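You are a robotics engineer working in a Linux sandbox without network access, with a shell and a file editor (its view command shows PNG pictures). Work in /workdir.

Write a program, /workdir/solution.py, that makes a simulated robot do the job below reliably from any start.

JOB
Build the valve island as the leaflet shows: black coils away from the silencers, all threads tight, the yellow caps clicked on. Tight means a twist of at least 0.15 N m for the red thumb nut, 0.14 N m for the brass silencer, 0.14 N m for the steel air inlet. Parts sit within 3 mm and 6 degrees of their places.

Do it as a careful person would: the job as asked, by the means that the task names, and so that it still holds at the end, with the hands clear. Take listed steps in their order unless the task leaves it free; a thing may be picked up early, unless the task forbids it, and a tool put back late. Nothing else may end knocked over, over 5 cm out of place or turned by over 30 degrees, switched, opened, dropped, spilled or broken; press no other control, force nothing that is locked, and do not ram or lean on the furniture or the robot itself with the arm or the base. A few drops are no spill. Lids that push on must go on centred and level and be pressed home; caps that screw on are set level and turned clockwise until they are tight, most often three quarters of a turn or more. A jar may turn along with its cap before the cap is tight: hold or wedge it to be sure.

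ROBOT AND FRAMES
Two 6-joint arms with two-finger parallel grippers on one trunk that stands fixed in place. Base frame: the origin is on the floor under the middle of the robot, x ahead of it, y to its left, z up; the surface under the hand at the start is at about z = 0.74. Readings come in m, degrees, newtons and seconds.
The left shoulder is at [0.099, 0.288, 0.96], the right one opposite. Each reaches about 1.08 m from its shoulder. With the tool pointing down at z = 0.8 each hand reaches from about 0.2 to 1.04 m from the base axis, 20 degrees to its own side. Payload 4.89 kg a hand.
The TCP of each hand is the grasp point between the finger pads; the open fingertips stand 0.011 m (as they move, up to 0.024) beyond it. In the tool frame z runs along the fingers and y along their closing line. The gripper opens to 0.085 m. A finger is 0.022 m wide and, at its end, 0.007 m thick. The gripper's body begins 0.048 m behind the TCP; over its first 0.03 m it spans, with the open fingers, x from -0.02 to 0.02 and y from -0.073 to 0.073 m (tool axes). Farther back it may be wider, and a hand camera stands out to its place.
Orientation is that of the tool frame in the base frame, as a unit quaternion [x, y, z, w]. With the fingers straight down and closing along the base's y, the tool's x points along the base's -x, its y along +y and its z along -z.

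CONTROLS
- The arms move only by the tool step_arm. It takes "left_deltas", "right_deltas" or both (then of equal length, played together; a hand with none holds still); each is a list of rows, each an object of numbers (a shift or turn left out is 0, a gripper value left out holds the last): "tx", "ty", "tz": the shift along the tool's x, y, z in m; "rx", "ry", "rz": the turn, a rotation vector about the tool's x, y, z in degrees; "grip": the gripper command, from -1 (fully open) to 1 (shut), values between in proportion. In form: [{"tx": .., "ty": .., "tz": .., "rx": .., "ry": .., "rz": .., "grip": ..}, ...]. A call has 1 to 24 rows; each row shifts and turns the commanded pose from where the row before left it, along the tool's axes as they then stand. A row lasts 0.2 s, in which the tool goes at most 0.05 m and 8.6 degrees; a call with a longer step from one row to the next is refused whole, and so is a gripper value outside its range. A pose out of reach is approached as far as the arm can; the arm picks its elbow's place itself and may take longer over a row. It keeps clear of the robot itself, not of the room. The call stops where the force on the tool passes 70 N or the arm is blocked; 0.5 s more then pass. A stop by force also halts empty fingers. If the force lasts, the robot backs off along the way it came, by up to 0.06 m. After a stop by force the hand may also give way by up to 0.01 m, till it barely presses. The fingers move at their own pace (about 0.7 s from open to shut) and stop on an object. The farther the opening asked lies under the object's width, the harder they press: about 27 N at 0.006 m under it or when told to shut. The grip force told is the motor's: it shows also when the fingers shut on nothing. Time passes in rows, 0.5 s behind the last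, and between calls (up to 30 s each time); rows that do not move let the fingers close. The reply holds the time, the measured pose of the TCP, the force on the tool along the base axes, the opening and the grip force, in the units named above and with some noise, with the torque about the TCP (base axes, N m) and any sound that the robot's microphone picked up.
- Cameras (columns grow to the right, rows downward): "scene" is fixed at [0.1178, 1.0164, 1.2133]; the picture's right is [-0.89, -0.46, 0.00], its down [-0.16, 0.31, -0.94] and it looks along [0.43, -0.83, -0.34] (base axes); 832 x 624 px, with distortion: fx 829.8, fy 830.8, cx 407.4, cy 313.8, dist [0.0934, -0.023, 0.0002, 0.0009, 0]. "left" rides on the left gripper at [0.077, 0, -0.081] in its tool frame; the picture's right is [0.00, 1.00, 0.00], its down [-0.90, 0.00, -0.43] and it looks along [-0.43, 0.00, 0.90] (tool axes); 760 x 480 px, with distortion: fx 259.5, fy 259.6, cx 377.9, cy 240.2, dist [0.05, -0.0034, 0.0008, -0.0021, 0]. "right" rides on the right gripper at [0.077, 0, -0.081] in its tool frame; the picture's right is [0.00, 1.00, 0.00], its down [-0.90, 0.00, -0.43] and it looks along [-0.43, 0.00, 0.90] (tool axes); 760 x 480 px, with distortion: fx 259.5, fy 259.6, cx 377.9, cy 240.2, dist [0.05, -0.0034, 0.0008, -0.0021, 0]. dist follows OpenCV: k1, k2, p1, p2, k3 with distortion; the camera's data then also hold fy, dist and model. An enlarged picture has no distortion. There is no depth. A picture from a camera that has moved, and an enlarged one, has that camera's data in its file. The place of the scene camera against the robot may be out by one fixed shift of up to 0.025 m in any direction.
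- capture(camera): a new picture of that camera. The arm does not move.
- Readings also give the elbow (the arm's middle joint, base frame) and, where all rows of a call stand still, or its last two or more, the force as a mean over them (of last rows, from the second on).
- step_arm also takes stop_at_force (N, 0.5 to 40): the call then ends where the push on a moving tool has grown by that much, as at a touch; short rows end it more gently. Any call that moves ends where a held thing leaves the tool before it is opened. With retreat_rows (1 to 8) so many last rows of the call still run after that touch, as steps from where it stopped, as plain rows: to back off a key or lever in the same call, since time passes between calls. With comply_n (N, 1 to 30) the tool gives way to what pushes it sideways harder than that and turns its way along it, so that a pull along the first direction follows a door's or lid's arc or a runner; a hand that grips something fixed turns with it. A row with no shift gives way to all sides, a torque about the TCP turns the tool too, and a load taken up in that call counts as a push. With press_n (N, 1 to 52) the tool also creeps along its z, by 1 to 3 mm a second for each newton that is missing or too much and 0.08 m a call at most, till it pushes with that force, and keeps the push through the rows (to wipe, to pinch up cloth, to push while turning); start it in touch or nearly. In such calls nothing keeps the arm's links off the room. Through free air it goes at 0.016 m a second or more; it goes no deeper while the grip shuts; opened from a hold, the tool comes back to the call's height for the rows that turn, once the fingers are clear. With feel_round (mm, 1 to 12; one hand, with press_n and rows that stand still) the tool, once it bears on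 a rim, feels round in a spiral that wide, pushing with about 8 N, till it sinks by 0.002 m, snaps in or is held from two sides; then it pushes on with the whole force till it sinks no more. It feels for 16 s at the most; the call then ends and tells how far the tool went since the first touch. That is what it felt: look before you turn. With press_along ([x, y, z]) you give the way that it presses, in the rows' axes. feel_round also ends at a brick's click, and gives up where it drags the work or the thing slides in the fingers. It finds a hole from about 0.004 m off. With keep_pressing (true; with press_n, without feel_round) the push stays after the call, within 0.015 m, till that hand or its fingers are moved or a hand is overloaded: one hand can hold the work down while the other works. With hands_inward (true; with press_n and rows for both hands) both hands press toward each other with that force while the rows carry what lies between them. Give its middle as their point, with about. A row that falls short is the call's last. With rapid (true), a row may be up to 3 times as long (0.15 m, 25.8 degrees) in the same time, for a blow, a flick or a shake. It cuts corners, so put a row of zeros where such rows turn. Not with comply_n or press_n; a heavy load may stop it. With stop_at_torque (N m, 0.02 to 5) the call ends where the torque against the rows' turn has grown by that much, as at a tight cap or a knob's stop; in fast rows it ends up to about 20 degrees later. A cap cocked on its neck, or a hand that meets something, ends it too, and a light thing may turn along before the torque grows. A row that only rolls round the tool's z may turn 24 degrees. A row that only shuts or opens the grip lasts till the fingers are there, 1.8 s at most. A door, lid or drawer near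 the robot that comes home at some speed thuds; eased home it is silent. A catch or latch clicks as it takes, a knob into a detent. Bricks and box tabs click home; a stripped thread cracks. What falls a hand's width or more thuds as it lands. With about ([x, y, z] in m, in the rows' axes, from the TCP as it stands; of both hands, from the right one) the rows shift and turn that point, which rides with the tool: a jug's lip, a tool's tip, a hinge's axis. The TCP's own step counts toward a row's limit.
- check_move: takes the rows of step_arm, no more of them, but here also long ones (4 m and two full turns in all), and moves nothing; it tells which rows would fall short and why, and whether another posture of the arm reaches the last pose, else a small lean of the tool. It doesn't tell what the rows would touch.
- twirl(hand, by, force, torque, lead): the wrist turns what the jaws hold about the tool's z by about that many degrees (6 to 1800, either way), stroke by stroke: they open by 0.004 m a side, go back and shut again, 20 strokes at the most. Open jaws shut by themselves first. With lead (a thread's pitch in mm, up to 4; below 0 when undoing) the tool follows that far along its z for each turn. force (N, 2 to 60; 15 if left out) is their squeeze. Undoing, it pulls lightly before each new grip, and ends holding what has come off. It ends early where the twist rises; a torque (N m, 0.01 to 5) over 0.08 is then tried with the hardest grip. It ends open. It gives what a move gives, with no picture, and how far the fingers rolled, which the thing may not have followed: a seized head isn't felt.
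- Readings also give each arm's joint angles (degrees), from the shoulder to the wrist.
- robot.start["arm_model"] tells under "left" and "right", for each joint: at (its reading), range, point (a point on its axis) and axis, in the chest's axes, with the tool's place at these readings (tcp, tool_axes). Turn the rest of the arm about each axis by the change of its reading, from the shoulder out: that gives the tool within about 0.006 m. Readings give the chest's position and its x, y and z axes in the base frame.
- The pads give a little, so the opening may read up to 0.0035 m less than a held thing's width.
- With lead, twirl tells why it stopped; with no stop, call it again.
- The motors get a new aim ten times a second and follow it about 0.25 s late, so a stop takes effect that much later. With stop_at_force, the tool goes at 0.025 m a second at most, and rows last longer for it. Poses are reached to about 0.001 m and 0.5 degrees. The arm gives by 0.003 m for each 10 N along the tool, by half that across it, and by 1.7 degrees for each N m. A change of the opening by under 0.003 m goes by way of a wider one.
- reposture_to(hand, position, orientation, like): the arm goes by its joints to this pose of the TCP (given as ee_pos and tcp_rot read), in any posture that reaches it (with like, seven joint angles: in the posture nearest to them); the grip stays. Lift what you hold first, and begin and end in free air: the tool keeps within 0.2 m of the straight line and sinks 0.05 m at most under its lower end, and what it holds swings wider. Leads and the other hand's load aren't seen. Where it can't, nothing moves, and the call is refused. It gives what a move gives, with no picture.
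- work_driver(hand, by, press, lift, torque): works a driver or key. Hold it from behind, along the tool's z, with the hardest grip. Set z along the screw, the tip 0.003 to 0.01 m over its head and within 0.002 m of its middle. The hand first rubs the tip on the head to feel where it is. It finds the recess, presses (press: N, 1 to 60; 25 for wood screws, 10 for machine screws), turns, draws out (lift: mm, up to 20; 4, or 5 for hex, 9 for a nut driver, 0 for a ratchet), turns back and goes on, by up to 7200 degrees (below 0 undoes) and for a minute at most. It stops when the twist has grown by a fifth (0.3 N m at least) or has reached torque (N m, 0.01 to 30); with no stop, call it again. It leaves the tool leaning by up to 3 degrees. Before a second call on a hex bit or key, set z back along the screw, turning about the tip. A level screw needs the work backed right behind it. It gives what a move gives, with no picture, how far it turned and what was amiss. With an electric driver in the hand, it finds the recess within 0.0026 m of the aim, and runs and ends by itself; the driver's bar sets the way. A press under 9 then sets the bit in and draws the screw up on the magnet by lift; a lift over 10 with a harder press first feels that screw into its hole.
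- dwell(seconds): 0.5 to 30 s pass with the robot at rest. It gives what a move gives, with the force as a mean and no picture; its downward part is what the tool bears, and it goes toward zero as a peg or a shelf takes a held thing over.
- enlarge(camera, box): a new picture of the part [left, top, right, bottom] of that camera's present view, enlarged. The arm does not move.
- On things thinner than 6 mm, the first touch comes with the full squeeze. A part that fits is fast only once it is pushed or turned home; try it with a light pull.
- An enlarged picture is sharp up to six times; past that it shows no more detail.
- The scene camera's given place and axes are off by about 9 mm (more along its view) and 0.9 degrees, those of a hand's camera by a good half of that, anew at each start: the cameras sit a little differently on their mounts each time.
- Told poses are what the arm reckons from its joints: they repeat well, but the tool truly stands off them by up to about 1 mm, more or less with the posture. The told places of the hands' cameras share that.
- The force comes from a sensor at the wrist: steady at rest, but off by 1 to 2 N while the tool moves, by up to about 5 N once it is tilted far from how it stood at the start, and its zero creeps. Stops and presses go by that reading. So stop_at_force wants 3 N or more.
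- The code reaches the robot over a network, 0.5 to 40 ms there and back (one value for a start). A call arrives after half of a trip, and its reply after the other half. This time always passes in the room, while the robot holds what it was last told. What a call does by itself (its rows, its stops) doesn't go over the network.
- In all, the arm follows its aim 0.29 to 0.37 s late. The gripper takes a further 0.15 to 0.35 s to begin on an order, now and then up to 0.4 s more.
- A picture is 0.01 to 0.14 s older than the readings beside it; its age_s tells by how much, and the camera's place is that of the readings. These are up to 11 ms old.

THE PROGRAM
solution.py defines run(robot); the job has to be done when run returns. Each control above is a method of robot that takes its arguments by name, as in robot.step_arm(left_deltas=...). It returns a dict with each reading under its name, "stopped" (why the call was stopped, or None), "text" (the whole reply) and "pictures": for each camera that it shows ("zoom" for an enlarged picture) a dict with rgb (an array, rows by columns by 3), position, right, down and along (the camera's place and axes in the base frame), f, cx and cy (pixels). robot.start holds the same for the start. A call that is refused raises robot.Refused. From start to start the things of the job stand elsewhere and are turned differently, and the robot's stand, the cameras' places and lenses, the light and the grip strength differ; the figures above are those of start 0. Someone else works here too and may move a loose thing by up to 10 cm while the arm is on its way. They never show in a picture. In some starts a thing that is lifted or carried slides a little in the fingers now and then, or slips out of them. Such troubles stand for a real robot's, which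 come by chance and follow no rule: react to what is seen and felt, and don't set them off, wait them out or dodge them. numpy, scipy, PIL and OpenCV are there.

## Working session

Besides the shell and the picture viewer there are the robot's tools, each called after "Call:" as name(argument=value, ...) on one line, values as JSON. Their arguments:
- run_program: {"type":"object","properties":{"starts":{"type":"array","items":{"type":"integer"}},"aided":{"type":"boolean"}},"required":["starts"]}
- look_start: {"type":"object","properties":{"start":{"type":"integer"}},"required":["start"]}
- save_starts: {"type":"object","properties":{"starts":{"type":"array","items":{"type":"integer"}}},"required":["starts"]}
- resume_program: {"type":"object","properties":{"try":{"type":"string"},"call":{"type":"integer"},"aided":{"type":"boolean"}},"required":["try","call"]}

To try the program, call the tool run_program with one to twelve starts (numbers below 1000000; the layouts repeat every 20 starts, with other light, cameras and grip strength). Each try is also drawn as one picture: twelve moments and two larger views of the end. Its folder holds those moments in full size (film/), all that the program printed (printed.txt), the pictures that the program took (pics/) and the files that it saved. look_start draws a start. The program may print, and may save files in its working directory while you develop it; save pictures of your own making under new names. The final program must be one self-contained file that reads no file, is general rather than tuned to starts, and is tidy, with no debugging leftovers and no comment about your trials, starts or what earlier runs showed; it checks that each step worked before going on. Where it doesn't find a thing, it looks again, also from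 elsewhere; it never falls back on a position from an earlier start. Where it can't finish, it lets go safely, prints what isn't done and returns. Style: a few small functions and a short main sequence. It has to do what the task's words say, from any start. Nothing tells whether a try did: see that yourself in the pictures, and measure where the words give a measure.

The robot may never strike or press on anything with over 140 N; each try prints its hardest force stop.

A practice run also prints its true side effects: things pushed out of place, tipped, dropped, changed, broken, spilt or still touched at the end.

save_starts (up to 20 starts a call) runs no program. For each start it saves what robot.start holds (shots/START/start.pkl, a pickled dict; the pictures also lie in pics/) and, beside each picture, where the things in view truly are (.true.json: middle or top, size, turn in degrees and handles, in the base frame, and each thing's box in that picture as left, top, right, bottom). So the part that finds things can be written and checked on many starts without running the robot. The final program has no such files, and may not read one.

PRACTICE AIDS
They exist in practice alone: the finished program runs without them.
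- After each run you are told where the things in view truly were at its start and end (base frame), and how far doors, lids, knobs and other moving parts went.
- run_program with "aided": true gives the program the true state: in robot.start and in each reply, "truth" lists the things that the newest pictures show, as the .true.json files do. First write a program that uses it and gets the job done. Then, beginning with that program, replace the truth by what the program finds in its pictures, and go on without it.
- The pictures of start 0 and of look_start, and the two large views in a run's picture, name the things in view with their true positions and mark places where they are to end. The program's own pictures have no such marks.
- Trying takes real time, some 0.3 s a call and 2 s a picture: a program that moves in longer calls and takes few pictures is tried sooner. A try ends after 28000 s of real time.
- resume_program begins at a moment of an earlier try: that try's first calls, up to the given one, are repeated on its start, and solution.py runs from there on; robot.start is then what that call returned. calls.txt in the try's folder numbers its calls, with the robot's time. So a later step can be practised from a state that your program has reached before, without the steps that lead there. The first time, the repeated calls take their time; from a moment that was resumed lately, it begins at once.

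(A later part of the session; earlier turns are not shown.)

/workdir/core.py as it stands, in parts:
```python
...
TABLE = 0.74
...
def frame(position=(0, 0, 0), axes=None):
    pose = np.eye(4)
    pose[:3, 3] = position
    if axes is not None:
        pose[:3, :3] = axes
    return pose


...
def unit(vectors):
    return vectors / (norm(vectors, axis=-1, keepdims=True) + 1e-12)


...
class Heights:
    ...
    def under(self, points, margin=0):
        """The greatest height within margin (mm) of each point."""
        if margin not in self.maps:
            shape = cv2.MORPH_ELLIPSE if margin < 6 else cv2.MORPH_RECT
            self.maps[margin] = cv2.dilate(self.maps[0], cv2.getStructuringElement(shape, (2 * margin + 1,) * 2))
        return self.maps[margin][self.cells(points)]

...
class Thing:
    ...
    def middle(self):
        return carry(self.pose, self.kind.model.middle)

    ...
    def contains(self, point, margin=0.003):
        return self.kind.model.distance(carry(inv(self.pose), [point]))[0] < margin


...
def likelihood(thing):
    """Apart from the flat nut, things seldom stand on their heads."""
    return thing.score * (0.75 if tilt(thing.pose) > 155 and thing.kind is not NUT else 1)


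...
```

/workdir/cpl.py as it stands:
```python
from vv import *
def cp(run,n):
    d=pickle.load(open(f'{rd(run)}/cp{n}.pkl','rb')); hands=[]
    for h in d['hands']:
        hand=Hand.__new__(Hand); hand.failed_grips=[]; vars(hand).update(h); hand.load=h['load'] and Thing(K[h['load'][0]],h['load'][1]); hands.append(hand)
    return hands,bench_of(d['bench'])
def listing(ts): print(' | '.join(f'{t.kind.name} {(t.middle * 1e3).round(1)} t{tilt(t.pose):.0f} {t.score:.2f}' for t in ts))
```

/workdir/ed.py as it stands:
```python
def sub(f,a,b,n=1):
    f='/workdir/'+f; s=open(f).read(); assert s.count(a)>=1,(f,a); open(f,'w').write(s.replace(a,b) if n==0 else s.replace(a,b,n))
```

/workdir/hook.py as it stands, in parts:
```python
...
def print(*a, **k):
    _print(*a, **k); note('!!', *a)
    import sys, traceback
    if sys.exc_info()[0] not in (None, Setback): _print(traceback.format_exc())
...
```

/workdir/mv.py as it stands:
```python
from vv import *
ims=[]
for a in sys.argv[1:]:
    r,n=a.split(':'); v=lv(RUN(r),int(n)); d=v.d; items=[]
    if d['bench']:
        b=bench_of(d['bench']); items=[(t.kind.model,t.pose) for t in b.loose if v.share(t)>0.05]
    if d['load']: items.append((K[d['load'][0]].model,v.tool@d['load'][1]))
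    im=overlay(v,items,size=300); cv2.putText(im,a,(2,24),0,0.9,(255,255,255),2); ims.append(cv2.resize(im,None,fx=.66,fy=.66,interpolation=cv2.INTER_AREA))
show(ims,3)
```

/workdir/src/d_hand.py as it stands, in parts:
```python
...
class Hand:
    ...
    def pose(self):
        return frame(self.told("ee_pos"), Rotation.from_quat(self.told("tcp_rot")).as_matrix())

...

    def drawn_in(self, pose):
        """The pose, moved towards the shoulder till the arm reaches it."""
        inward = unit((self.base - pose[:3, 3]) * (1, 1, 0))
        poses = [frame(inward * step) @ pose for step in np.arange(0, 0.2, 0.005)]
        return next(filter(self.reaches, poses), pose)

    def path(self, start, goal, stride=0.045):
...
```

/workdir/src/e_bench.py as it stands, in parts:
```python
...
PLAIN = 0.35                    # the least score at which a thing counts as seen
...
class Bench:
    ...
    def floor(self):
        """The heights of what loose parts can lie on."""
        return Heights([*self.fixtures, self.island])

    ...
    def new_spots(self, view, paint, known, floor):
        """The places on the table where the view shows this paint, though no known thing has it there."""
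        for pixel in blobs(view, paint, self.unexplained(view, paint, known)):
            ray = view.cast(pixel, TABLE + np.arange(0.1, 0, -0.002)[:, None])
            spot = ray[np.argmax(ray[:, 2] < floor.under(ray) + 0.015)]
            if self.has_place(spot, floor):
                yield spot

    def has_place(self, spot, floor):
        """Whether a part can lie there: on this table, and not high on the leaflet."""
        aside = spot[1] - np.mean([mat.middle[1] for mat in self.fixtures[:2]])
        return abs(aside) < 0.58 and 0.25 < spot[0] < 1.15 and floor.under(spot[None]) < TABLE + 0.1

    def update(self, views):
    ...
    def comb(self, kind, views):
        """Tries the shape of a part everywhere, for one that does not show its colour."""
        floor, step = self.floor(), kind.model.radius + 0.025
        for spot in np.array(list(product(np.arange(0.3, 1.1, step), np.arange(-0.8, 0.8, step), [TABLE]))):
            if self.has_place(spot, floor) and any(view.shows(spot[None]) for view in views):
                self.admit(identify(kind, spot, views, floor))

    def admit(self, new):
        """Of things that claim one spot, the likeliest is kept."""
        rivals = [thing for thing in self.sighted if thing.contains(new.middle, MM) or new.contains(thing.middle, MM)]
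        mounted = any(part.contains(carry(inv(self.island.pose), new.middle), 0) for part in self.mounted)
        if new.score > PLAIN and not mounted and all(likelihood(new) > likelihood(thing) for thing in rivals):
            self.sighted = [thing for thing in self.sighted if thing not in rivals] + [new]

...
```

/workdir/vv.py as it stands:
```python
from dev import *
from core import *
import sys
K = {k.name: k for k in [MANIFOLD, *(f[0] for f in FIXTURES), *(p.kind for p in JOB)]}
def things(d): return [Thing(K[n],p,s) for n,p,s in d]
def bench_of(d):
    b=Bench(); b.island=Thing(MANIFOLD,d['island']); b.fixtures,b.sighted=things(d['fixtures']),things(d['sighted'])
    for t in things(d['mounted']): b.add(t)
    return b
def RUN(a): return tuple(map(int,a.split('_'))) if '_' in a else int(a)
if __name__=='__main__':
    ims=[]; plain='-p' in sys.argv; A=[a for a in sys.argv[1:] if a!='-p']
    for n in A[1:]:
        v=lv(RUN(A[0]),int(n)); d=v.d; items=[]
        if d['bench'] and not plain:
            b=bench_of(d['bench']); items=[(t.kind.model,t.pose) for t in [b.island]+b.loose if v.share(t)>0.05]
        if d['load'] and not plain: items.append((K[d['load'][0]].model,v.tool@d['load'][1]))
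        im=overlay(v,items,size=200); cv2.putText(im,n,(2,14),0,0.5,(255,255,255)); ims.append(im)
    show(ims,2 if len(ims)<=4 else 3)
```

Call:
run_program(starts=[1,3,8,9,10,15])

```text
start 1: the program ran to its end; ended at 2498 s after 1354 calls; force stops 0; side effects: none; picture: runs/027_start1/film.png
truly, at the start (base frame, m): valve manifold middle [0.599, 0.14, 0.785], turned -90.0 degrees; green gasket middle [0.615, 0.52, 0.759], turned -90.0 degrees; blue vacuum valve middle [0.847, 0.531, 0.759], turned 3.0 degrees; green gasket middle [0.615, 0.47, 0.759], turned -90.0 degrees; red blow-off valve middle [0.762, 0.233, 0.759], turned -164.0 degrees; green gasket middle [0.615, 0.42, 0.759], turned -90.0 degrees; grey blanking block middle [0.671, 0.622, 0.755], turned 111.0 degrees; green gasket middle [0.615, 0.37, 0.759], turned -90.0 degrees; blue vacuum valve middle [0.577, 0.622, 0.759], turned -20.0 degrees; green gasket middle [0.615, 0.32, 0.759], turned -90.0 degrees; red blow-off valve middle [0.769, 0.438, 0.767], turned -144.0 degrees; teal clamp bar middle [0.848, -0.245, 0.746], turned 90.0 degrees; yellow signal cap middle [0.656, -0.363, 0.752], turned -25.0 degrees; yellow signal cap middle [0.562, -0.093, 0.76], turned -120.0 degrees; yellow signal cap middle [0.702, 0.067, 0.752], turned -149.0 degrees; yellow signal cap middle [0.672, -0.154, 0.76], turned -115.0 degrees
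truly, at the end (base frame, m): valve manifold middle [0.578, 0.135, 0.785], turned -87.0 degrees; green gasket middle [0.602, 0.172, 0.77], turned 92.0 degrees; blue vacuum valve middle [0.601, 0.208, 0.792], turned -87.0 degrees; green gasket middle [0.605, 0.137, 0.77], turned -88.0 degrees; red blow-off valve middle [0.608, 0.064, 0.792], turned -87.0 degrees; green gasket middle [0.609, 0.064, 0.77], turned 93.0 degrees; grey blanking block middle [0.605, 0.137, 0.788], turned 93.0 degrees; green gasket middle [0.601, 0.208, 0.77], turned 93.0 degrees; blue vacuum valve middle [0.606, 0.1, 0.792], turned -87.0 degrees; green gasket middle [0.607, 0.101, 0.77], turned -87.0 degrees; red blow-off valve middle [0.602, 0.172, 0.792], turned -87.0 degrees; teal clamp bar middle [0.592, 0.136, 0.809], turned -87.0 degrees; yellow signal cap middle [0.63, 0.101, 0.816], turned 17.0 degrees; yellow signal cap middle [0.632, 0.065, 0.816], turned -113.0 degrees; yellow signal cap middle [0.625, 0.209, 0.816], turned -141.0 degrees; yellow signal cap middle [0.626, 0.173, 0.816], turned -12.0 degrees
Setback: dropped on purpose.
Setback: dropped on purpose.
Setback: the jaws missed the silencer.
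Setback: dropped on purpose.
Setback: dropped on purpose.
Setback: dropped on purpose.
Setback: dropped on purpose.
Setback: dropped on purpose.
Setback: dropped on purpose.
Setback: dropped on purpose.
Setback: dropped on purpose.
Setback: dropped on purpose.
Setback: dropped on purpose.
Setback: dropped on purpose.
Setback: the jaws missed the red valve.
Setback: the fingers met something at the red valve.
Setback: the fingers met something at the red valve.
Setback: dropped on purpose.
Setback: dropped on purpose.
Setback: dropped on purpose.
Setback: dropped on purpose.
Setback: dropped on purpose.
Setback: dropped on purpose.
Setback: dropped on purpose.

start 3: the program ran to its end; ended at 1475 s after 750 calls; force stops 0; side effects: none; picture: runs/027_start3/film.png
truly, at the start (base frame, m): valve manifold middle [0.786, 0.072, 0.785], turned 170.0 degrees; green gasket middle [0.715, 0.42, 0.759], turned -90.0 degrees; blue vacuum valve middle [0.526, 0.233, 0.759], turned 5.0 degrees; green gasket middle [0.715, 0.37, 0.759], turned -90.0 degrees; red blow-off valve middle [0.897, 0.277, 0.759], turned 1.0 degrees; green gasket middle [0.715, 0.32, 0.759], turned -90.0 degrees; grey blanking block middle [0.8, 0.491, 0.755], turned 79.0 degrees; green gasket middle [0.715, 0.27, 0.759], turned -90.0 degrees; blue vacuum valve middle [0.71, 0.482, 0.759], turned 98.0 degrees; green gasket middle [0.715, 0.22, 0.759], turned -90.0 degrees; red blow-off valve middle [0.829, 0.379, 0.767], turned -137.0 degrees; teal clamp bar middle [0.798, -0.429, 0.751], turned -56.0 degrees; yellow signal cap middle [0.915, -0.178, 0.76], turned 7.0 degrees; yellow signal cap middle [0.573, 0.059, 0.752], turned -173.0 degrees; yellow signal cap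 middle [0.644, -0.259, 0.752], turned 6.0 degrees; yellow signal cap middle [0.863, -0.21, 0.76], turned -8.0 degrees
truly, at the end (base frame, m): valve manifold middle [0.786, 0.072, 0.785], turned 170.0 degrees; green gasket middle [0.852, 0.034, 0.77], turned 170.0 degrees; blue vacuum valve middle [0.526, 0.233, 0.759], turned 5.0 degrees; green gasket middle [0.78, 0.047, 0.77], turned -10.0 degrees; red blow-off valve middle [0.897, 0.277, 0.759], turned 1.0 degrees; green gasket middle [0.746, 0.053, 0.77], turned -10.0 degrees; grey blanking block middle [0.8, 0.491, 0.755], turned 79.0 degrees; green gasket middle [0.817, 0.041, 0.77], turned 170.0 degrees; blue vacuum valve middle [0.71, 0.482, 0.759], turned 98.0 degrees; green gasket middle [0.841, 0.139, 0.75], turned 82.0 degrees; red blow-off valve middle [0.829, 0.379, 0.767], turned -137.0 degrees; teal clamp bar middle [0.798, -0.429, 0.751], turned -56.0 degrees; yellow signal cap middle [0.915, -0.178, 0.76], turned 7.0 degrees; yellow signal cap middle [0.573, 0.059, 0.752], turned -173.0 degrees; yellow signal cap middle [0.644, -0.259, 0.752], turned 6.0 degrees; yellow signal cap middle [0.863, -0.21, 0.76], turned -8.0 degrees
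Setback: the jaws missed the silencer.
Setback: dropped on purpose.
Setback: dropped on purpose.
Setback: dropped on purpose.
Setback: dropped on purpose.
Setback: dropped on purpose.
Setback: dropped on purpose.
Setback: dropped on purpose.
Setback: the gasket slipped out of the left hand.
Setback: the gasket does not go on.
Setback: dropped on purpose.
Setback: no grip on the gasket leaves room for the hand.
Setback: no grip on the gasket leaves room for the hand.
Setback: no grip on the gasket leaves room for the hand.
Setback: no grip on the gasket leaves room for the hand.
Setback: no grip on the gasket leaves room for the hand.
Setback: no grip on the gasket leaves room for the hand.
Setback: no grip on the gasket leaves room for the hand.
Setback: no grip on the gasket leaves room for the hand.
Setback: no grip on the gasket leaves room for the hand.
Not done: put on part 8 (gasket).
Not done: put on part 9 (blue valve).
Not done: put on part 10 (red valve).
Not done: put on part 11 (blanking block).
Not done: put on part 12 (blue valve).
Not done: put on part 13 (red valve).
Not done: put on part 14 (clamp bar).
Not done: put on part 15 (thumb nut).
Not done: run down part 15 (thumb nut).
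Not done: put on part 16 (thumb nut).
Not done: run down part 16 (thumb nut).
Not done: tighten the thumb nuts.
Not done: put on part 17 (signal cap).
Not done: put on part 18 (signal cap).
Not done: put on part 19 (signal cap).
Not done: put on part 20 (signal cap).

start 8: the program ran to its end; ended at 2422 s after 1340 calls; force stops 0; side effects: none; picture: runs/027_start8/film.png
truly, at the start (base frame, m): valve manifold middle [0.689, -0.018, 0.785], turned -85.0 degrees; green gasket middle [0.665, 0.37, 0.759], turned -90.0 degrees; blue vacuum valve middle [0.684, 0.482, 0.759], turned 116.0 degrees; green gasket middle [0.665, 0.32, 0.759], turned -90.0 degrees; red blow-off valve middle [0.881, 0.161, 0.759], turned -177.0 degrees; green gasket middle [0.665, 0.27, 0.759], turned -90.0 degrees; grey blanking block middle [0.893, 0.352, 0.755], turned -57.0 degrees; green gasket middle [0.665, 0.22, 0.759], turned -90.0 degrees; blue vacuum valve middle [0.884, 0.426, 0.759], turned 107.0 degrees; green gasket middle [0.665, 0.17, 0.759], turned -90.0 degrees; red blow-off valve middle [0.749, 0.333, 0.767], turned -46.0 degrees; teal clamp bar middle [0.707, -0.415, 0.752], turned -12.0 degrees; yellow signal cap middle [0.669, -0.252, 0.76], turned 157.0 degrees; yellow signal cap middle [0.84, -0.051, 0.752], turned -5.0 degrees; yellow signal cap middle [0.553, -0.255, 0.752], turned -93.0 degrees; yellow signal cap middle [0.591, -0.262, 0.752], turned 94.0 degrees
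truly, at the end (base frame, m): valve manifold middle [0.687, -0.019, 0.785], turned -85.0 degrees; green gasket middle [0.709, 0.02, 0.77], turned -85.0 degrees; blue vacuum valve middle [0.706, 0.055, 0.792], turned -85.0 degrees; green gasket middle [0.719, -0.088, 0.77], turned -85.0 degrees; red blow-off valve middle [0.71, 0.019, 0.792], turned -85.0 degrees; green gasket middle [0.716, -0.052, 0.77], turned 95.0 degrees; grey blanking block middle [0.713, -0.016, 0.788], turned -85.0 degrees; green gasket middle [0.706, 0.055, 0.77], turned -85.0 degrees; blue vacuum valve middle [0.716, -0.053, 0.792], turned -85.0 degrees; green gasket middle [0.713, -0.016, 0.77], turned 95.0 degrees; red blow-off valve middle [0.719, -0.089, 0.792], turned -85.0 degrees; teal clamp bar middle [0.701, -0.017, 0.809], turned 95.0 degrees; yellow signal cap middle [0.743, -0.087, 0.816], turned -80.0 degrees; yellow signal cap middle [0.74, -0.051, 0.816], turned 141.0 degrees; yellow signal cap middle [0.73, 0.057, 0.816], turned -59.0 degrees; yellow signal cap middle [0.734, 0.022, 0.816], turned 135.0 degrees
Setback: dropped on purpose.
Setback: dropped on purpose.
Setback: dropped on purpose.
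Setback: dropped on purpose.
Setback: dropped on purpose.
Setback: dropped on purpose.
Setback: dropped on purpose.
Setback: dropped on purpose.
Setback: the jaws missed the gasket.
Setback: dropped on purpose.
Setback: dropped on purpose.
Setback: dropped on purpose.
Setback: dropped on purpose.
Setback: the blue valve slipped out of the left hand.
Setback: dropped on purpose.
Setback: dropped on purpose.
Setback: dropped on purpose.
Setback: dropped on purpose.
Setback: dropped on purpose.
Setback: the signal cap slipped out of the right hand.
Setback: dropped on purpose.
Setback: dropped on purpose.
Setback: dropped on purpose.

start 9: the program ran to its end; ended at 1387 s after 709 calls; force stops 0; side effects: none; picture: runs/027_start9/film.png
truly, at the start (base frame, m): valve manifold middle [0.599, 0.123, 0.785], turned -28.0 degrees; green gasket middle [0.615, 0.52, 0.759], turned -90.0 degrees; blue vacuum valve middle [0.484, 0.521, 0.759], turned 147.0 degrees; green gasket middle [0.615, 0.47, 0.759], turned -90.0 degrees; red blow-off valve middle [0.708, 0.556, 0.765], turned -60.0 degrees; green gasket middle [0.615, 0.42, 0.759], turned -90.0 degrees; grey blanking block middle [0.817, 0.576, 0.755], turned 27.0 degrees; green gasket middle [0.615, 0.37, 0.759], turned -90.0 degrees; blue vacuum valve middle [0.845, 0.437, 0.759], turned -166.0 degrees; green gasket middle [0.615, 0.32, 0.759], turned -90.0 degrees; red blow-off valve middle [0.739, 0.413, 0.767], turned -92.0 degrees; teal clamp bar middle [0.825, -0.238, 0.754], turned 145.0 degrees; yellow signal cap middle [0.811, 0.133, 0.752], turned 112.0 degrees; yellow signal cap middle [0.592, -0.177, 0.76], turned 76.0 degrees; yellow signal cap middle [0.715, -0.363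, 0.752], turned 111.0 degrees; yellow signal cap middle [0.649, -0.165, 0.76], turned 108.0 degrees
truly, at the end (base frame, m): valve manifold middle [0.598, 0.123, 0.785], turned -28.0 degrees; green gasket middle [0.611, 0.146, 0.77], turned -28.0 degrees; blue vacuum valve middle [0.484, 0.521, 0.759], turned 147.0 degrees; green gasket middle [0.674, 0.112, 0.77], turned -27.0 degrees; red blow-off valve middle [0.708, 0.556, 0.765], turned -60.0 degrees; green gasket middle [0.642, 0.129, 0.77], turned -27.0 degrees; grey blanking block middle [0.817, 0.576, 0.755], turned 27.0 degrees; green gasket middle [0.579, 0.163, 0.77], turned -28.0 degrees; blue vacuum valve middle [0.547, 0.179, 0.792], turned -28.0 degrees; green gasket middle [0.547, 0.179, 0.77], turned -28.0 degrees; red blow-off valve middle [0.579, 0.162, 0.792], turned -28.0 degrees; teal clamp bar middle [0.825, -0.238, 0.754], turned 145.0 degrees; yellow signal cap middle [0.811, 0.133, 0.752], turned 112.0 degrees; yellow signal cap middle [0.592, -0.177, 0.76], turned 76.0 degrees; yellow signal cap middle [0.715, -0.363, 0.752], turned 111.0 degrees; yellow signal cap middle [0.649, -0.165, 0.76], turned 108.0 degrees
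Setback: dropped on purpose.
Setback: the jaws missed the air inlet.
Setback: dropped on purpose.
Setback: dropped on purpose.
Setback: dropped on purpose.
Setback: dropped on purpose.
Setback: dropped on purpose.
Setback: dropped on purpose.
Setback: dropped on purpose.
Setback: dropped on purpose.
Setback: dropped on purpose.
Setback: no clear view.
Setback: no clear view.
Setback: no clear view.
Setback: no clear view.
Setback: no clear view.
Setback: no clear view.
Setback: no clear view.
Setback: no clear view.
Setback: no clear view.
Setback: no clear view.
Not done: put on part 11 (blanking block).
Not done: put on part 12 (blue valve).
Not done: put on part 13 (red valve).
Not done: put on part 14 (clamp bar).
Not done: put on part 15 (thumb nut).
Not done: run down part 15 (thumb nut).
Not done: put on part 16 (thumb nut).
Not done: run down part 16 (thumb nut).
Not done: tighten the thumb nuts.
Not done: put on part 17 (signal cap).
Not done: put on part 18 (signal cap).
Not done: put on part 19 (signal cap).
Not done: put on part 20 (signal cap).

start 10: the program ran to its end; ended at 2794 s after 1467 calls; force stops 0; side effects: none; picture: runs/027_start10/film.png
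truly, at the start (base frame, m): valve manifold middle [0.681, 0.142, 0.785], turned -92.0 degrees; green gasket middle [0.667, 0.512, 0.759], turned -89.0 degrees; blue vacuum valve middle [0.8, 0.383, 0.767], turned -169.0 degrees; green gasket middle [0.668, 0.462, 0.759], turned -89.0 degrees; red blow-off valve middle [0.858, 0.577, 0.759], turned -169.0 degrees; green gasket middle [0.668, 0.412, 0.759], turned -89.0 degrees; grey blanking block middle [0.858, 0.468, 0.76], turned -113.0 degrees; green gasket middle [0.669, 0.362, 0.759], turned -89.0 degrees; blue vacuum valve middle [0.474, 0.34, 0.759], turned -57.0 degrees; green gasket middle [0.67, 0.312, 0.759], turned -89.0 degrees; red blow-off valve middle [0.638, 0.579, 0.759], turned 81.0 degrees; teal clamp bar middle [0.822, -0.222, 0.754], turned -176.0 degrees; yellow signal cap middle [0.862, 0.088, 0.752], turned -3.0 degrees; yellow signal cap middle [0.851, -0.125, 0.76], turned -161.0 degrees; yellow signal cap middle [0.547, -0.028, 0.752], turned -167.0 degrees; yellow signal cap middle [0.676, -0.196, 0.76], turned 78.0 degrees
truly, at the end (base frame, m): valve manifold middle [0.679, 0.142, 0.785], turned -92.0 degrees; green gasket middle [0.703, 0.069, 0.77], turned -92.0 degrees; blue vacuum valve middle [0.704, 0.105, 0.792], turned -92.0 degrees; green gasket middle [0.704, 0.105, 0.77], turned -92.0 degrees; red blow-off valve middle [0.707, 0.177, 0.792], turned -92.0 degrees; green gasket middle [0.706, 0.142, 0.77], turned -93.0 degrees; grey blanking block middle [0.706, 0.141, 0.788], turned 88.0 degrees; green gasket middle [0.708, 0.214, 0.77], turned 87.0 degrees; blue vacuum valve middle [0.708, 0.214, 0.792], turned -92.0 degrees; green gasket middle [0.707, 0.178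, 0.77], turned -92.0 degrees; red blow-off valve middle [0.703, 0.069, 0.792], turned -92.0 degrees; teal clamp bar middle [0.693, 0.141, 0.809], turned 88.0 degrees; yellow signal cap middle [0.731, 0.176, 0.816], turned -80.0 degrees; yellow signal cap middle [0.727, 0.068, 0.816], turned -131.0 degrees; yellow signal cap middle [0.732, 0.213, 0.816], turned 0.0 degrees; yellow signal cap middle [0.728, 0.104, 0.816], turned 97.0 degrees
Setback: dropped on purpose.
Setback: dropped on purpose.
Setback: dropped on purpose.
Setback: dropped on purpose.
Setback: dropped on purpose.
Setback: dropped on purpose.
Setback: the jaws missed the gasket.
Setback: dropped on purpose.
Setback: the jaws missed the gasket.
Setback: dropped on purpose.
Setback: dropped on purpose.
Setback: dropped on purpose.
Setback: dropped on purpose.
Setback: dropped on purpose.
Setback: dropped on purpose.
Setback: dropped on purpose.
Setback: dropped on purpose.
Setback: dropped on purpose.
Setback: dropped on purpose.
Setback: no grip on the signal cap leaves room for the hand.
Setback: no grip on the signal cap leaves room for the hand.
Setback: dropped on purpose.
Setback: dropped on purpose.
Setback: dropped on purpose.

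start 15: the program ran to its end; ended at 1293 s after 608 calls; force stops 0; side effects: none; picture: runs/027_start15/film.png
truly, at the start (base frame, m): valve manifold middle [0.472, -0.029, 0.785], turned -99.0 degrees; green gasket middle [0.559, 0.367, 0.759], turned -93.0 degrees; blue vacuum valve middle [0.755, 0.337, 0.764], turned -98.0 degrees; green gasket middle [0.557, 0.317, 0.759], turned -93.0 degrees; red blow-off valve middle [0.697, 0.221, 0.767], turned -120.0 degrees; green gasket middle [0.554, 0.267, 0.759], turned -93.0 degrees; grey blanking block middle [0.42, 0.356, 0.755], turned 112.0 degrees; green gasket middle [0.552, 0.217, 0.759], turned -93.0 degrees; blue vacuum valve middle [0.68, 0.428, 0.759], turned 59.0 degrees; green gasket middle [0.549, 0.167, 0.759], turned -93.0 degrees; red blow-off valve middle [0.757, 0.075, 0.759], turned -92.0 degrees; teal clamp bar middle [0.624, -0.347, 0.754], turned 169.0 degrees; yellow signal cap middle [0.691, -0.076, 0.752], turned -61.0 degrees; yellow signal cap middle [0.773, -0.114, 0.752], turned -104.0 degrees; yellow signal cap middle [0.557, -0.427, 0.752], turned 21.0 degrees; yellow signal cap middle [0.651, -0.296, 0.76], turned 2.0 degrees
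truly, at the end (base frame, m): valve manifold middle [0.471, -0.029, 0.785], turned -99.0 degrees; green gasket middle [0.559, 0.367, 0.759], turned -93.0 degrees; blue vacuum valve middle [0.755, 0.337, 0.764], turned -98.0 degrees; green gasket middle [0.557, 0.317, 0.759], turned -93.0 degrees; red blow-off valve middle [0.697, 0.221, 0.767], turned -120.0 degrees; green gasket middle [0.554, 0.267, 0.759], turned -93.0 degrees; grey blanking block middle [0.42, 0.356, 0.755], turned 112.0 degrees; green gasket middle [0.552, 0.217, 0.759], turned -93.0 degrees; blue vacuum valve middle [0.68, 0.428, 0.759], turned 59.0 degrees; green gasket middle [0.549, 0.167, 0.759], turned -93.0 degrees; red blow-off valve middle [0.757, 0.075, 0.759], turned -92.0 degrees; teal clamp bar middle [0.624, -0.347, 0.754], turned 169.0 degrees; yellow signal cap middle [0.691, -0.076, 0.752], turned -61.0 degrees; yellow signal cap middle [0.773, -0.114, 0.752], turned -104.0 degrees; yellow signal cap middle [0.557, -0.427, 0.752], turned 21.0 degrees; yellow signal cap middle [0.651, -0.296, 0.76], turned 2.0 degrees
Setback: dropped on purpose.
Setback: the jaws missed the air inlet.
Setback: dropped on purpose.
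Setback: no air inlet is to be seen.
Setback: no air inlet is to be seen.
Setback: the air inlet is not where it seemed to be.
Setback: no air inlet is to be seen.
Setback: the air inlet is not where it seemed to be.
Setback: the jaws missed the air inlet.
Setback: the jaws missed the air inlet.
Setback: no air inlet is to be seen.
Not done: put on part 2 (air inlet).
Not done: tighten part 2 (air inlet).
Not done: put on part 3 (silencer).
Not done: tighten part 3 (silencer).
Not done: put on part 4 (gasket).
Not done: put on part 5 (gasket).
Not done: put on part 6 (gasket).
Not done: put on part 7 (gasket).
Not done: put on part 8 (gasket).
Not done: put on part 9 (blue valve).
Not done: put on part 10 (red valve).
Not done: put on part 11 (blanking block).
Not done: put on part 12 (blue valve).
Not done: put on part 13 (red valve).
Not done: put on part 14 (clamp bar).
Not done: put on part 15 (thumb nut).
Not done: run down part 15 (thumb nut).
Not done: put on part 16 (thumb nut).
Not done: run down part 16 (thumb nut).
Not done: tighten the thumb nuts.
Not done: put on part 17 (signal cap).
Not done: put on part 18 (signal cap).
Not done: put on part 19 (signal cap).
Not done: put on part 20 (signal cap).
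```

```bash
cd /workdir && for s in 3 9 15; do echo "##### $s"; tail -42 runs/027_start$s/notes.txt | grep -v 'Not done' | cut -c1-150 | head -30; done
```

```text
##### 3
!! Setback: no grip on the gasket leaves room for the hand.
refind 0.76 [-0.09  0.18  0.  ] -0.03
== cp671 t=1299 cpu=698 v164 step 7 gasket
!! Setback: no grip on the gasket leaves room for the hand.
refind 0.74 [-0.03 -0.12  0.  ] 0.03
== cp681 t=1318 cpu=706 v167 step 7 gasket
!! Setback: no grip on the gasket leaves room for the hand.
refind 0.74 [0.11 0.17 0.  ] 0.01
== cp691 t=1342 cpu=716 v170 step 7 gasket
!! Setback: no grip on the gasket leaves room for the hand.
refind 0.76 [-0.11 -0.06  0.  ] -0.02
== cp701 t=1368 cpu=728 v173 step 7 gasket
!! Setback: no grip on the gasket leaves room for the hand.
refind 0.75 [ 0.15 -0.06  0.  ] 0.01
== cp711 t=1387 cpu=735 v176 step 7 gasket
!! Setback: no grip on the gasket leaves room for the hand.
refind 0.77 [-0.22 -0.17  0.  ] -0.0
== cp721 t=1405 cpu=743 v179 step 7 gasket
!! Setback: no grip on the gasket leaves room for the hand.
refind 0.75 [0.22 0.05 0.  ] 0.01
== cp731 t=1430 cpu=754 v182 step 7 gasket
!! Setback: no grip on the gasket leaves room for the hand.
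refind 0.74 [0.21 0.16 0.  ] -0.02
== cp741 t=1454 cpu=764 v185 step 7 gasket
!! Setback: no grip on the gasket leaves room for the hand.
END
##### 9
!! Setback: no clear view.
refind 0.7 [-0.54 -0.57 -0.  ] 0.03
== cp679 t=1320 cpu=292 v146 step 10 blanking block
!! Setback: no clear view.
refind 0.77 [0.31 0.08 0.  ] -0.01
== cp682 t=1325 cpu=294 v147 step 10 blanking block
!! Setback: no clear view.
refind 0.69 [-0.21 -0.25  0.  ] 0.01
== cp686 t=1335 cpu=297 v148 step 10 blanking block
!! Setback: no clear view.
refind 0.76 [0.03 0.07 0.  ] 0.0
== cp689 t=1339 cpu=299 v149 step 10 blanking block
!! Setback: no clear view.
refind 0.77 [ 0.33 -0.    0.  ] -0.01
== cp693 t=1350 cpu=301 v150 step 10 blanking block
!! Setback: no clear view.
refind 0.79 [-0.29  0.09  0.  ] -0.02
== cp696 t=1355 cpu=304 v151 step 10 blanking block
!! Setback: no clear view.
refind 0.75 [ 0.15 -0.1   0.  ] 0.01
== cp700 t=1365 cpu=307 v152 step 10 blanking block
!! Setback: no clear view.
refind 0.76 [-0.35  0.01  0.  ] 0.02
== cp703 t=1370 cpu=309 v153 step 10 blanking block
!! Setback: no clear view.
refind 0.77 [0.4 0.1 0. ] 0.05
== cp707 t=1380 cpu=312 v154 step 10 blanking block
!! Setback: no clear view.
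END
##### 15
refind 0.74 [-1.13 -0.1   0.  ] -0.01
== cp369 t=777 cpu=531 v128 step 1 air inlet
!! Setback: no air inlet is to be seen.
refind 0.81 [1.11 0.03 0.  ] -0.01
== cp398 t=849 cpu=596 v141 step 1 air inlet
!! Setback: the air inlet is not where it seemed to be.
refind 0.72 [-1.32 -0.07  0.  ] 0.02
== cp533 t=1142 cpu=853 v194 step 1 air inlet
take left v195 [828.2 137.1 795.1] t157 s0.37 w24/29 slant 135 STAGE
!! Setback: the jaws missed the air inlet.
refind 0.73 [ 0.08 -0.12  0.  ] 0.02
== cp549 t=1178 cpu=865 v197 step 1 air inlet
take right v198 [828.15 136.99 795.2 ] t157 s0.40 w24/32 slant 135 STAGE
!! Setback: the jaws missed the air inlet.
refind 0.83 [1.05 0.02 0.  ] -0.05
== cp566 t=1221 cpu=878 v200 step 1 air inlet
!! Setback: no air inlet is to be seen.
END
```

```bash
cd /workdir && python mv.py 27_3:163 27_3:162 27_9:145 27_15:195 && cp view/t.png view/a.png; grep -n -B6 -m1 'no clear view' runs/027_start9/notes.txt | cut -c1-160; head -24 runs/027_start15/notes.txt | cut -c1-160; cat > /tmp/l.py <<'E'
from cpl import *
for r,n in (((27,9),679),((27,15),369),((27,3),671)):
    h,b=cp(r,n); listing(b.sighted); listing(b.fixtures)
E
PYTHONPATH=. python /tmp/l.py
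```

```text
106-== cp648 t=1264 cpu=279 v139 step 9 red valve
107-take left v142 [687.96 335.35 767.4 ] t0 s0.80 w72/85 slant 0 
108-aim v143 load 0.82 [0.17 0.16 0.37] pitch -0.6 island 0.83 [0.12 0.7 ] 0.06
109-left [ 0.26 -0.37 -0.45] False 
110-confirm 0.86 0.88 [ 0.26 -0.21 -0.  ]
111-== cp674 t=1310 cpu=290 v145 step 10 blanking block
112:!! Setback: no clear view.
find 0.78 [ 1.64 -3.85  0.  ] 0.1
find 0.87 [-0.44 -0.38  0.  ] 0.28
== cp60 t=122 cpu=54 v26 step 0 silencer
take right v27 [ 720.29 -274.17  762.97] t0 s0.89 w24/38 slant 0 
DROP silencer row 7/14 open 0
!! Setback: dropped on purpose.
refind 0.83 [0.57 0.02 0.  ] -0.0
== cp78 t=178 cpu=62 v29 step 0 silencer
take right v32 [485.73 -11.81 783.33] t0 s0.86 w24/36 slant 0 
aim v33 load 0.75 [0.12 0.18 0.01] pitch 0.4 island 0.81 [-0.87  0.2 ] 0.02
left [0.02 0.01 4.36] False 
confirm 0.79 0.86 [-0.22  0.47  4.5 ]
== cp108 t=224 cpu=66 v35 step 1 air inlet
take right v36 [ 493.12 -231.32  753.35] t1 s0.82 w24/32 slant 0 
!! Setback: the jaws missed the air inlet.
refind 0.83 [ 1.   -0.31 -0.  ] -0.16
== cp125 t=252 cpu=73 v38 step 1 air inlet
take left v41 [ 426.29 -221.12  753.25] t0 s0.74 w24/38 slant 0 
    148 step_arm 0 0.8733 heard: thud
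DROP air inlet row 0/7 open 0
!! Setback: dropped on purpose.
refind 0.73 [-0.86 -0.03  0.  ] 0.05
== cp153 t=304 cpu=85 v43 step 1 air inlet
!! Setback: no air inlet is to be seen.Traceback (most recent call last):
  File "/tmp/l.py", line 1, in <module>
    from cpl import *
  File "/workdir/cpl.py", line 1, in <module>
    from vv import *
  File "/workdir/vv.py", line 1, in <module>
    from dev import *
  File "/workdir/dev.py", line 1, in <module>
    import pickle, glob, json, numpy as np, cv2
ModuleNotFoundError: No module named 'cv2'
```

View /workdir/view/a.png

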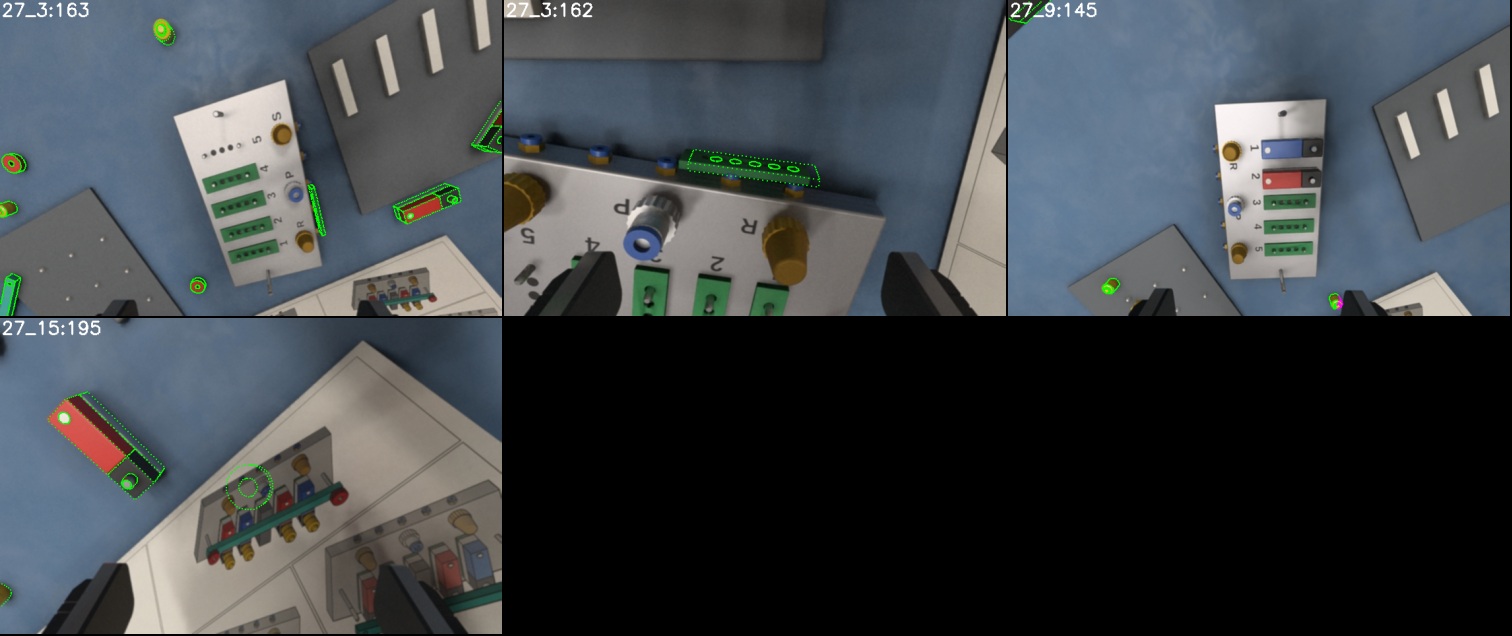

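```bash
cd /workdir && cat > t28.py <<'E'
from cpl import *
for r,n in (((27,9),679),((27,15),369),((27,3),671)):
    h,b=cp(r,n); print(r); listing(b.loose); listing(b.fixtures)
E
python t28.py; sed -n '140,153p' runs/027_start15/log.txt | cut -c1-220; python mv.py 27_15:41 27_15:42 27_15:43 27_15:44 27_15:45 27_15:46
```

```text
(27, 9)
clamp bar [ 825.6 -236.6  751.9] t5 0.85 | signal cap [810.9 132.9 752.6] t1 0.85 | thumb nut [ 661.5 -248.3  753.7] t1 0.80 | thumb nut [781.3 -44.7 755.3] t1 0.79 | blanking block [263.2   8.8 754.8] t9 0.76 | red valve [708.3 554.2 765.1] t14 0.70 | signal cap [ 714.7 -362.4  752.1] t1 0.70 | signal cap [ 591.7 -176.5  761.1] t1 0.68 | signal cap [ 648.7 -164.4  760.6] t0 0.67 | blue valve [483.1 519.9 759.7] t7 0.59
gasket mat [669.8 419.2 748.5] t0 0.61 | peg mat [ 690.3 -140.8  747.5] t0 0.53 | leaflet [937.9  88.3 870. ] t0 0.59
(27, 15)
thumb nut [ 758.9 -202.9  752.4] t2 0.90 | clamp bar [ 624.3 -347.2  753.1] t0 0.84 | thumb nut [657.7  63.2 746.2] t2 0.81 | signal cap [ 773.3 -114.8  752.3] t1 0.78 | signal cap [ 651.3 -296.2  760. ] t1 0.77 | gasket [550.9 217.1 758.8] t1 0.73 | signal cap [ 557.1 -427.2  752.2] t1 0.73 | gasket [548.4 167.  759.2] t2 0.72 | signal cap [691.3 -76.2 752. ] t0 0.71 | gasket [555.8 317.  758.6] t1 0.71 | gasket [553.4 267.1 758.6] t1 0.70 | silencer [ 720.  -125.6  755.6] t1 0.70 | gasket [558.1 366.6 759.4] t1 0.69 | blue valve [754.9 337.  763.8] t7 0.68 | red valve [757.1  73.8 759. ] t2 0.67 | blue valve [679.1 427.1 759.1] t0 0.65 | blanking block [418.9 356.9 753.8] t2 0.65 | red valve [695.8 220.9 767.6] t1 0.61
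gasket mat [608.2 264.2 748.5] t0 0.59 | peg mat [ 640.3 -291.   747.5] t0 0.49 | leaflet [908.8  31.2 870. ] t0 0.67
(27, 3)
gasket [841.2 139.9 749.8] t90 0.83 | thumb nut [ 601.1 -201.2  745.1] t2 0.83 | thumb nut [876.3 -77.8 744.9] t1 0.80 | signal cap [573.7  59.  751.4] t0 0.78 | clamp bar [ 797.5 -428.4  751.2] t2 0.73 | signal cap [ 642.9 -258.5  752.2] t1 0.72 | signal cap [ 913.5 -177.7  760.5] t1 0.69 | signal cap [ 861.5 -209.6  760.4] t1 0.68 | blanking block [799.2 491.3 755.8] t4 0.66 | red valve [896.6 277.7 758.9] t2 0.64 | red valve [829.1 380.6 767. ] t4 0.60 | blue valve [709.2 480.6 760.6] t9 0.60 | blue valve [524.3 233.7 758.7] t4 0.57
gasket mat [769.6 320.5 748.5] t0 0.56 | peg mat [ 801.6 -246.9  747.5] t0 0.62 | leaflet [1059.3   92.3  870. ] t0 0.58
140 picture v041
141 284.9 l step_arm n=1  pos [ 427.  -221.2  850.4] F [-0.1, -0.2, 0.6] M [0.02, -0.02, -0.01] open 37.8 | 
142 285.9 l step_arm n=1  pos [ 426.1 -220.6  850.4] F [-0.3, -0.1, 0.8] M [0.0, -0.04, 0.0] open 37.8 | 
143 287.1 l step_arm n=3  pos [ 426.5 -221.   806. ] F [-0.8, -0.1, 0.6] M [0.01, -0.11, 0.0] open 37.8 | 
144 290.9 l step_arm n=15 {'stop_at_force': 6} pos [ 426.6 -220.8  765.6] F [-0.6, 0.3, 0.6] M [-0.06, -0.07, 0.0] open 37.8 | 
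145 292.3 l step_arm n=1  pos [ 426.6 -220.8  765.6] F [-0.5, 0.2, 0.6] M [-0.02, -0.07, 0.01] open 25.0 | 
146 294.8 l step_arm n=9 {'stop_at_force': 20} pos [ 426.8 -221.   806.1] F [-0.5, -0.3, -0.7] M [0.03, -0.06, 0.0] open 25.0 | 
147 296.0 l step_arm n=2  pos [ 426.8 -221.1  873.7] F [-0.5, -0.3, -0.1] M [0.04, -0.08, -0.03] open 25.0 | 
148 298.1 l step_arm n=7  pos [424.1 -21.2 873.3] F [-0.2, -0.4, 0.2] M [0.07, -0.06, 0.0] open 30.4 | heard: thud
149 299.4 l step_arm n=1  pos [424.  -21.2 873.3] F [0.2, -0.2, 0.7] M [0.03, -0.01, 0.0] open 0.0 | 
150 300.9 l step_arm n=4  pos [424.  -21.3 923. ] F [-0.3, -0.2, 0.4] M [0.02, -0.05, 0.0] open 0.0 | 
151 302.1 l step_arm n=3  pos [ 423.9  -21.2 1019.6] F [-1.0, 0.4, 0.8] M [-0.07, -0.14, -0.01] open 0.0 | 
152 303.6 l step_arm n=4  pos [ 440.1  -27.8 1060.6] F [-0.8, 0.1, 0.4] M [-0.03, -0.12, -0.01] open 0.0 | 
153 picture v042
```

View /workdir/view/t.png

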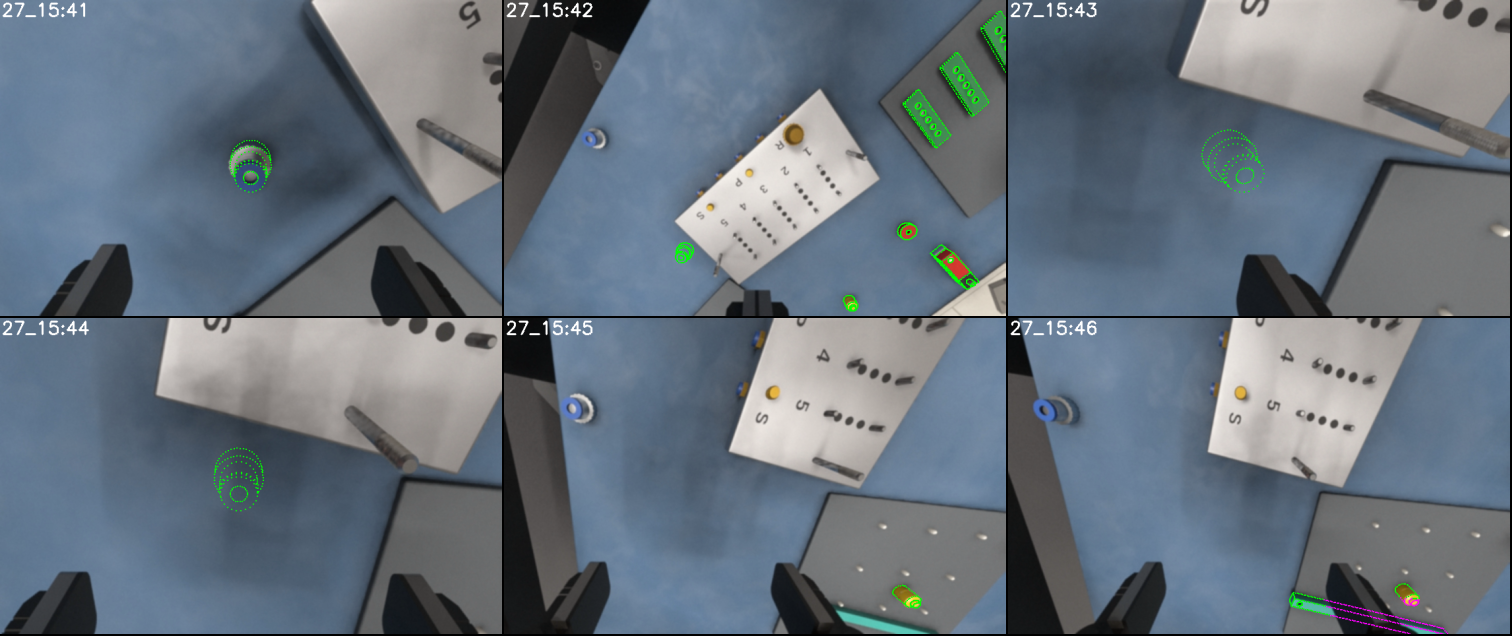

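```bash
cd /workdir && cat > /tmp/e.py <<'E'
from ed import sub
sub('src/e_bench.py', '''            if self.has_place(spot, floor):
                yield spot

    def has_place(self, spot, floor):
        """Whether a part can lie there: on this table, and not high on the leaflet."""
        aside = spot[1] - np.mean([mat.middle[1] for mat in self.fixtures[:2]])
        return abs(aside) < 0.58 and 0.25 < spot[0] < 1.15 and floor.under(spot[None]) < TABLE + 0.1
''', '''            if self.has_place(spot):
                yield spot

    def has_place(self, spot):
        """Whether a part can lie there: on this table, and not up on the leaflet."""
        *mats, leaflet = self.fixtures
        aside = spot[1] - np.mean([mat.middle[1] for mat in mats])
        return abs(aside) < 0.58 and 0.2 < spot[0] < 1.15 and not leaflet.contains((*spot[:2], TABLE + 0.03), 0)
''')
sub('src/e_bench.py', 'np.arange(0.3, 1.1, step)', 'np.arange(0.23, 1.1, step)')
sub('src/e_bench.py', 'if self.has_place(spot, floor) and any', 'if self.has_place(spot) and any')
sub('src/e_bench.py', '''        if new.score > PLAIN and not mounted and all(likelihood(new) > likelihood(thing) for thing in rivals):
''', '''        possible = self.has_place(new.middle) and not mounted
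        if possible and new.score > PLAIN and all(likelihood(new) > likelihood(thing) for thing in rivals):
''')
sub('src/d_hand.py', '''    def drawn_in(self, pose):
        """The pose, moved towards the shoulder till the arm reaches it."""
        inward = unit((self.base - pose[:3, 3]) * (1, 1, 0))
        poses = [frame(inward * step) @ pose for step in np.arange(0, 0.2, 0.005)]
        return next(filter(self.reaches, poses), pose)
''', '''    def in_reach(self, pose):
        """The pose, moved towards the shoulder or away from the trunk till the arm reaches it."""
        ways = unit((self.base - pose[:3, 3]) * (1, 1, 0)), np.array([1.0, 0.0, 0.0])
        poses = (frame(way * step) @ pose for step, way in product(np.arange(0, 0.2, 0.005), ways))
        return next(filter(self.reaches, poses), pose)
''')
E
python /tmp/e.py && sed -i 's/drawn_in/in_reach/g' src/*.py && grep -l drawn_in *.py; grep -n "resum\|cp[0-9]*.pkl\|def run" *.py | grep -v '^core\|^solution' | head
```

```text
core.py
core_025.py
solution.py
t19.py
exp1.py:2:def run(robot):
exp2.py:2:def run(robot):
exp2.py:3:    hands, bench = restore(robot, '/workdir/runs/015_start5/cp141.pkl')
```

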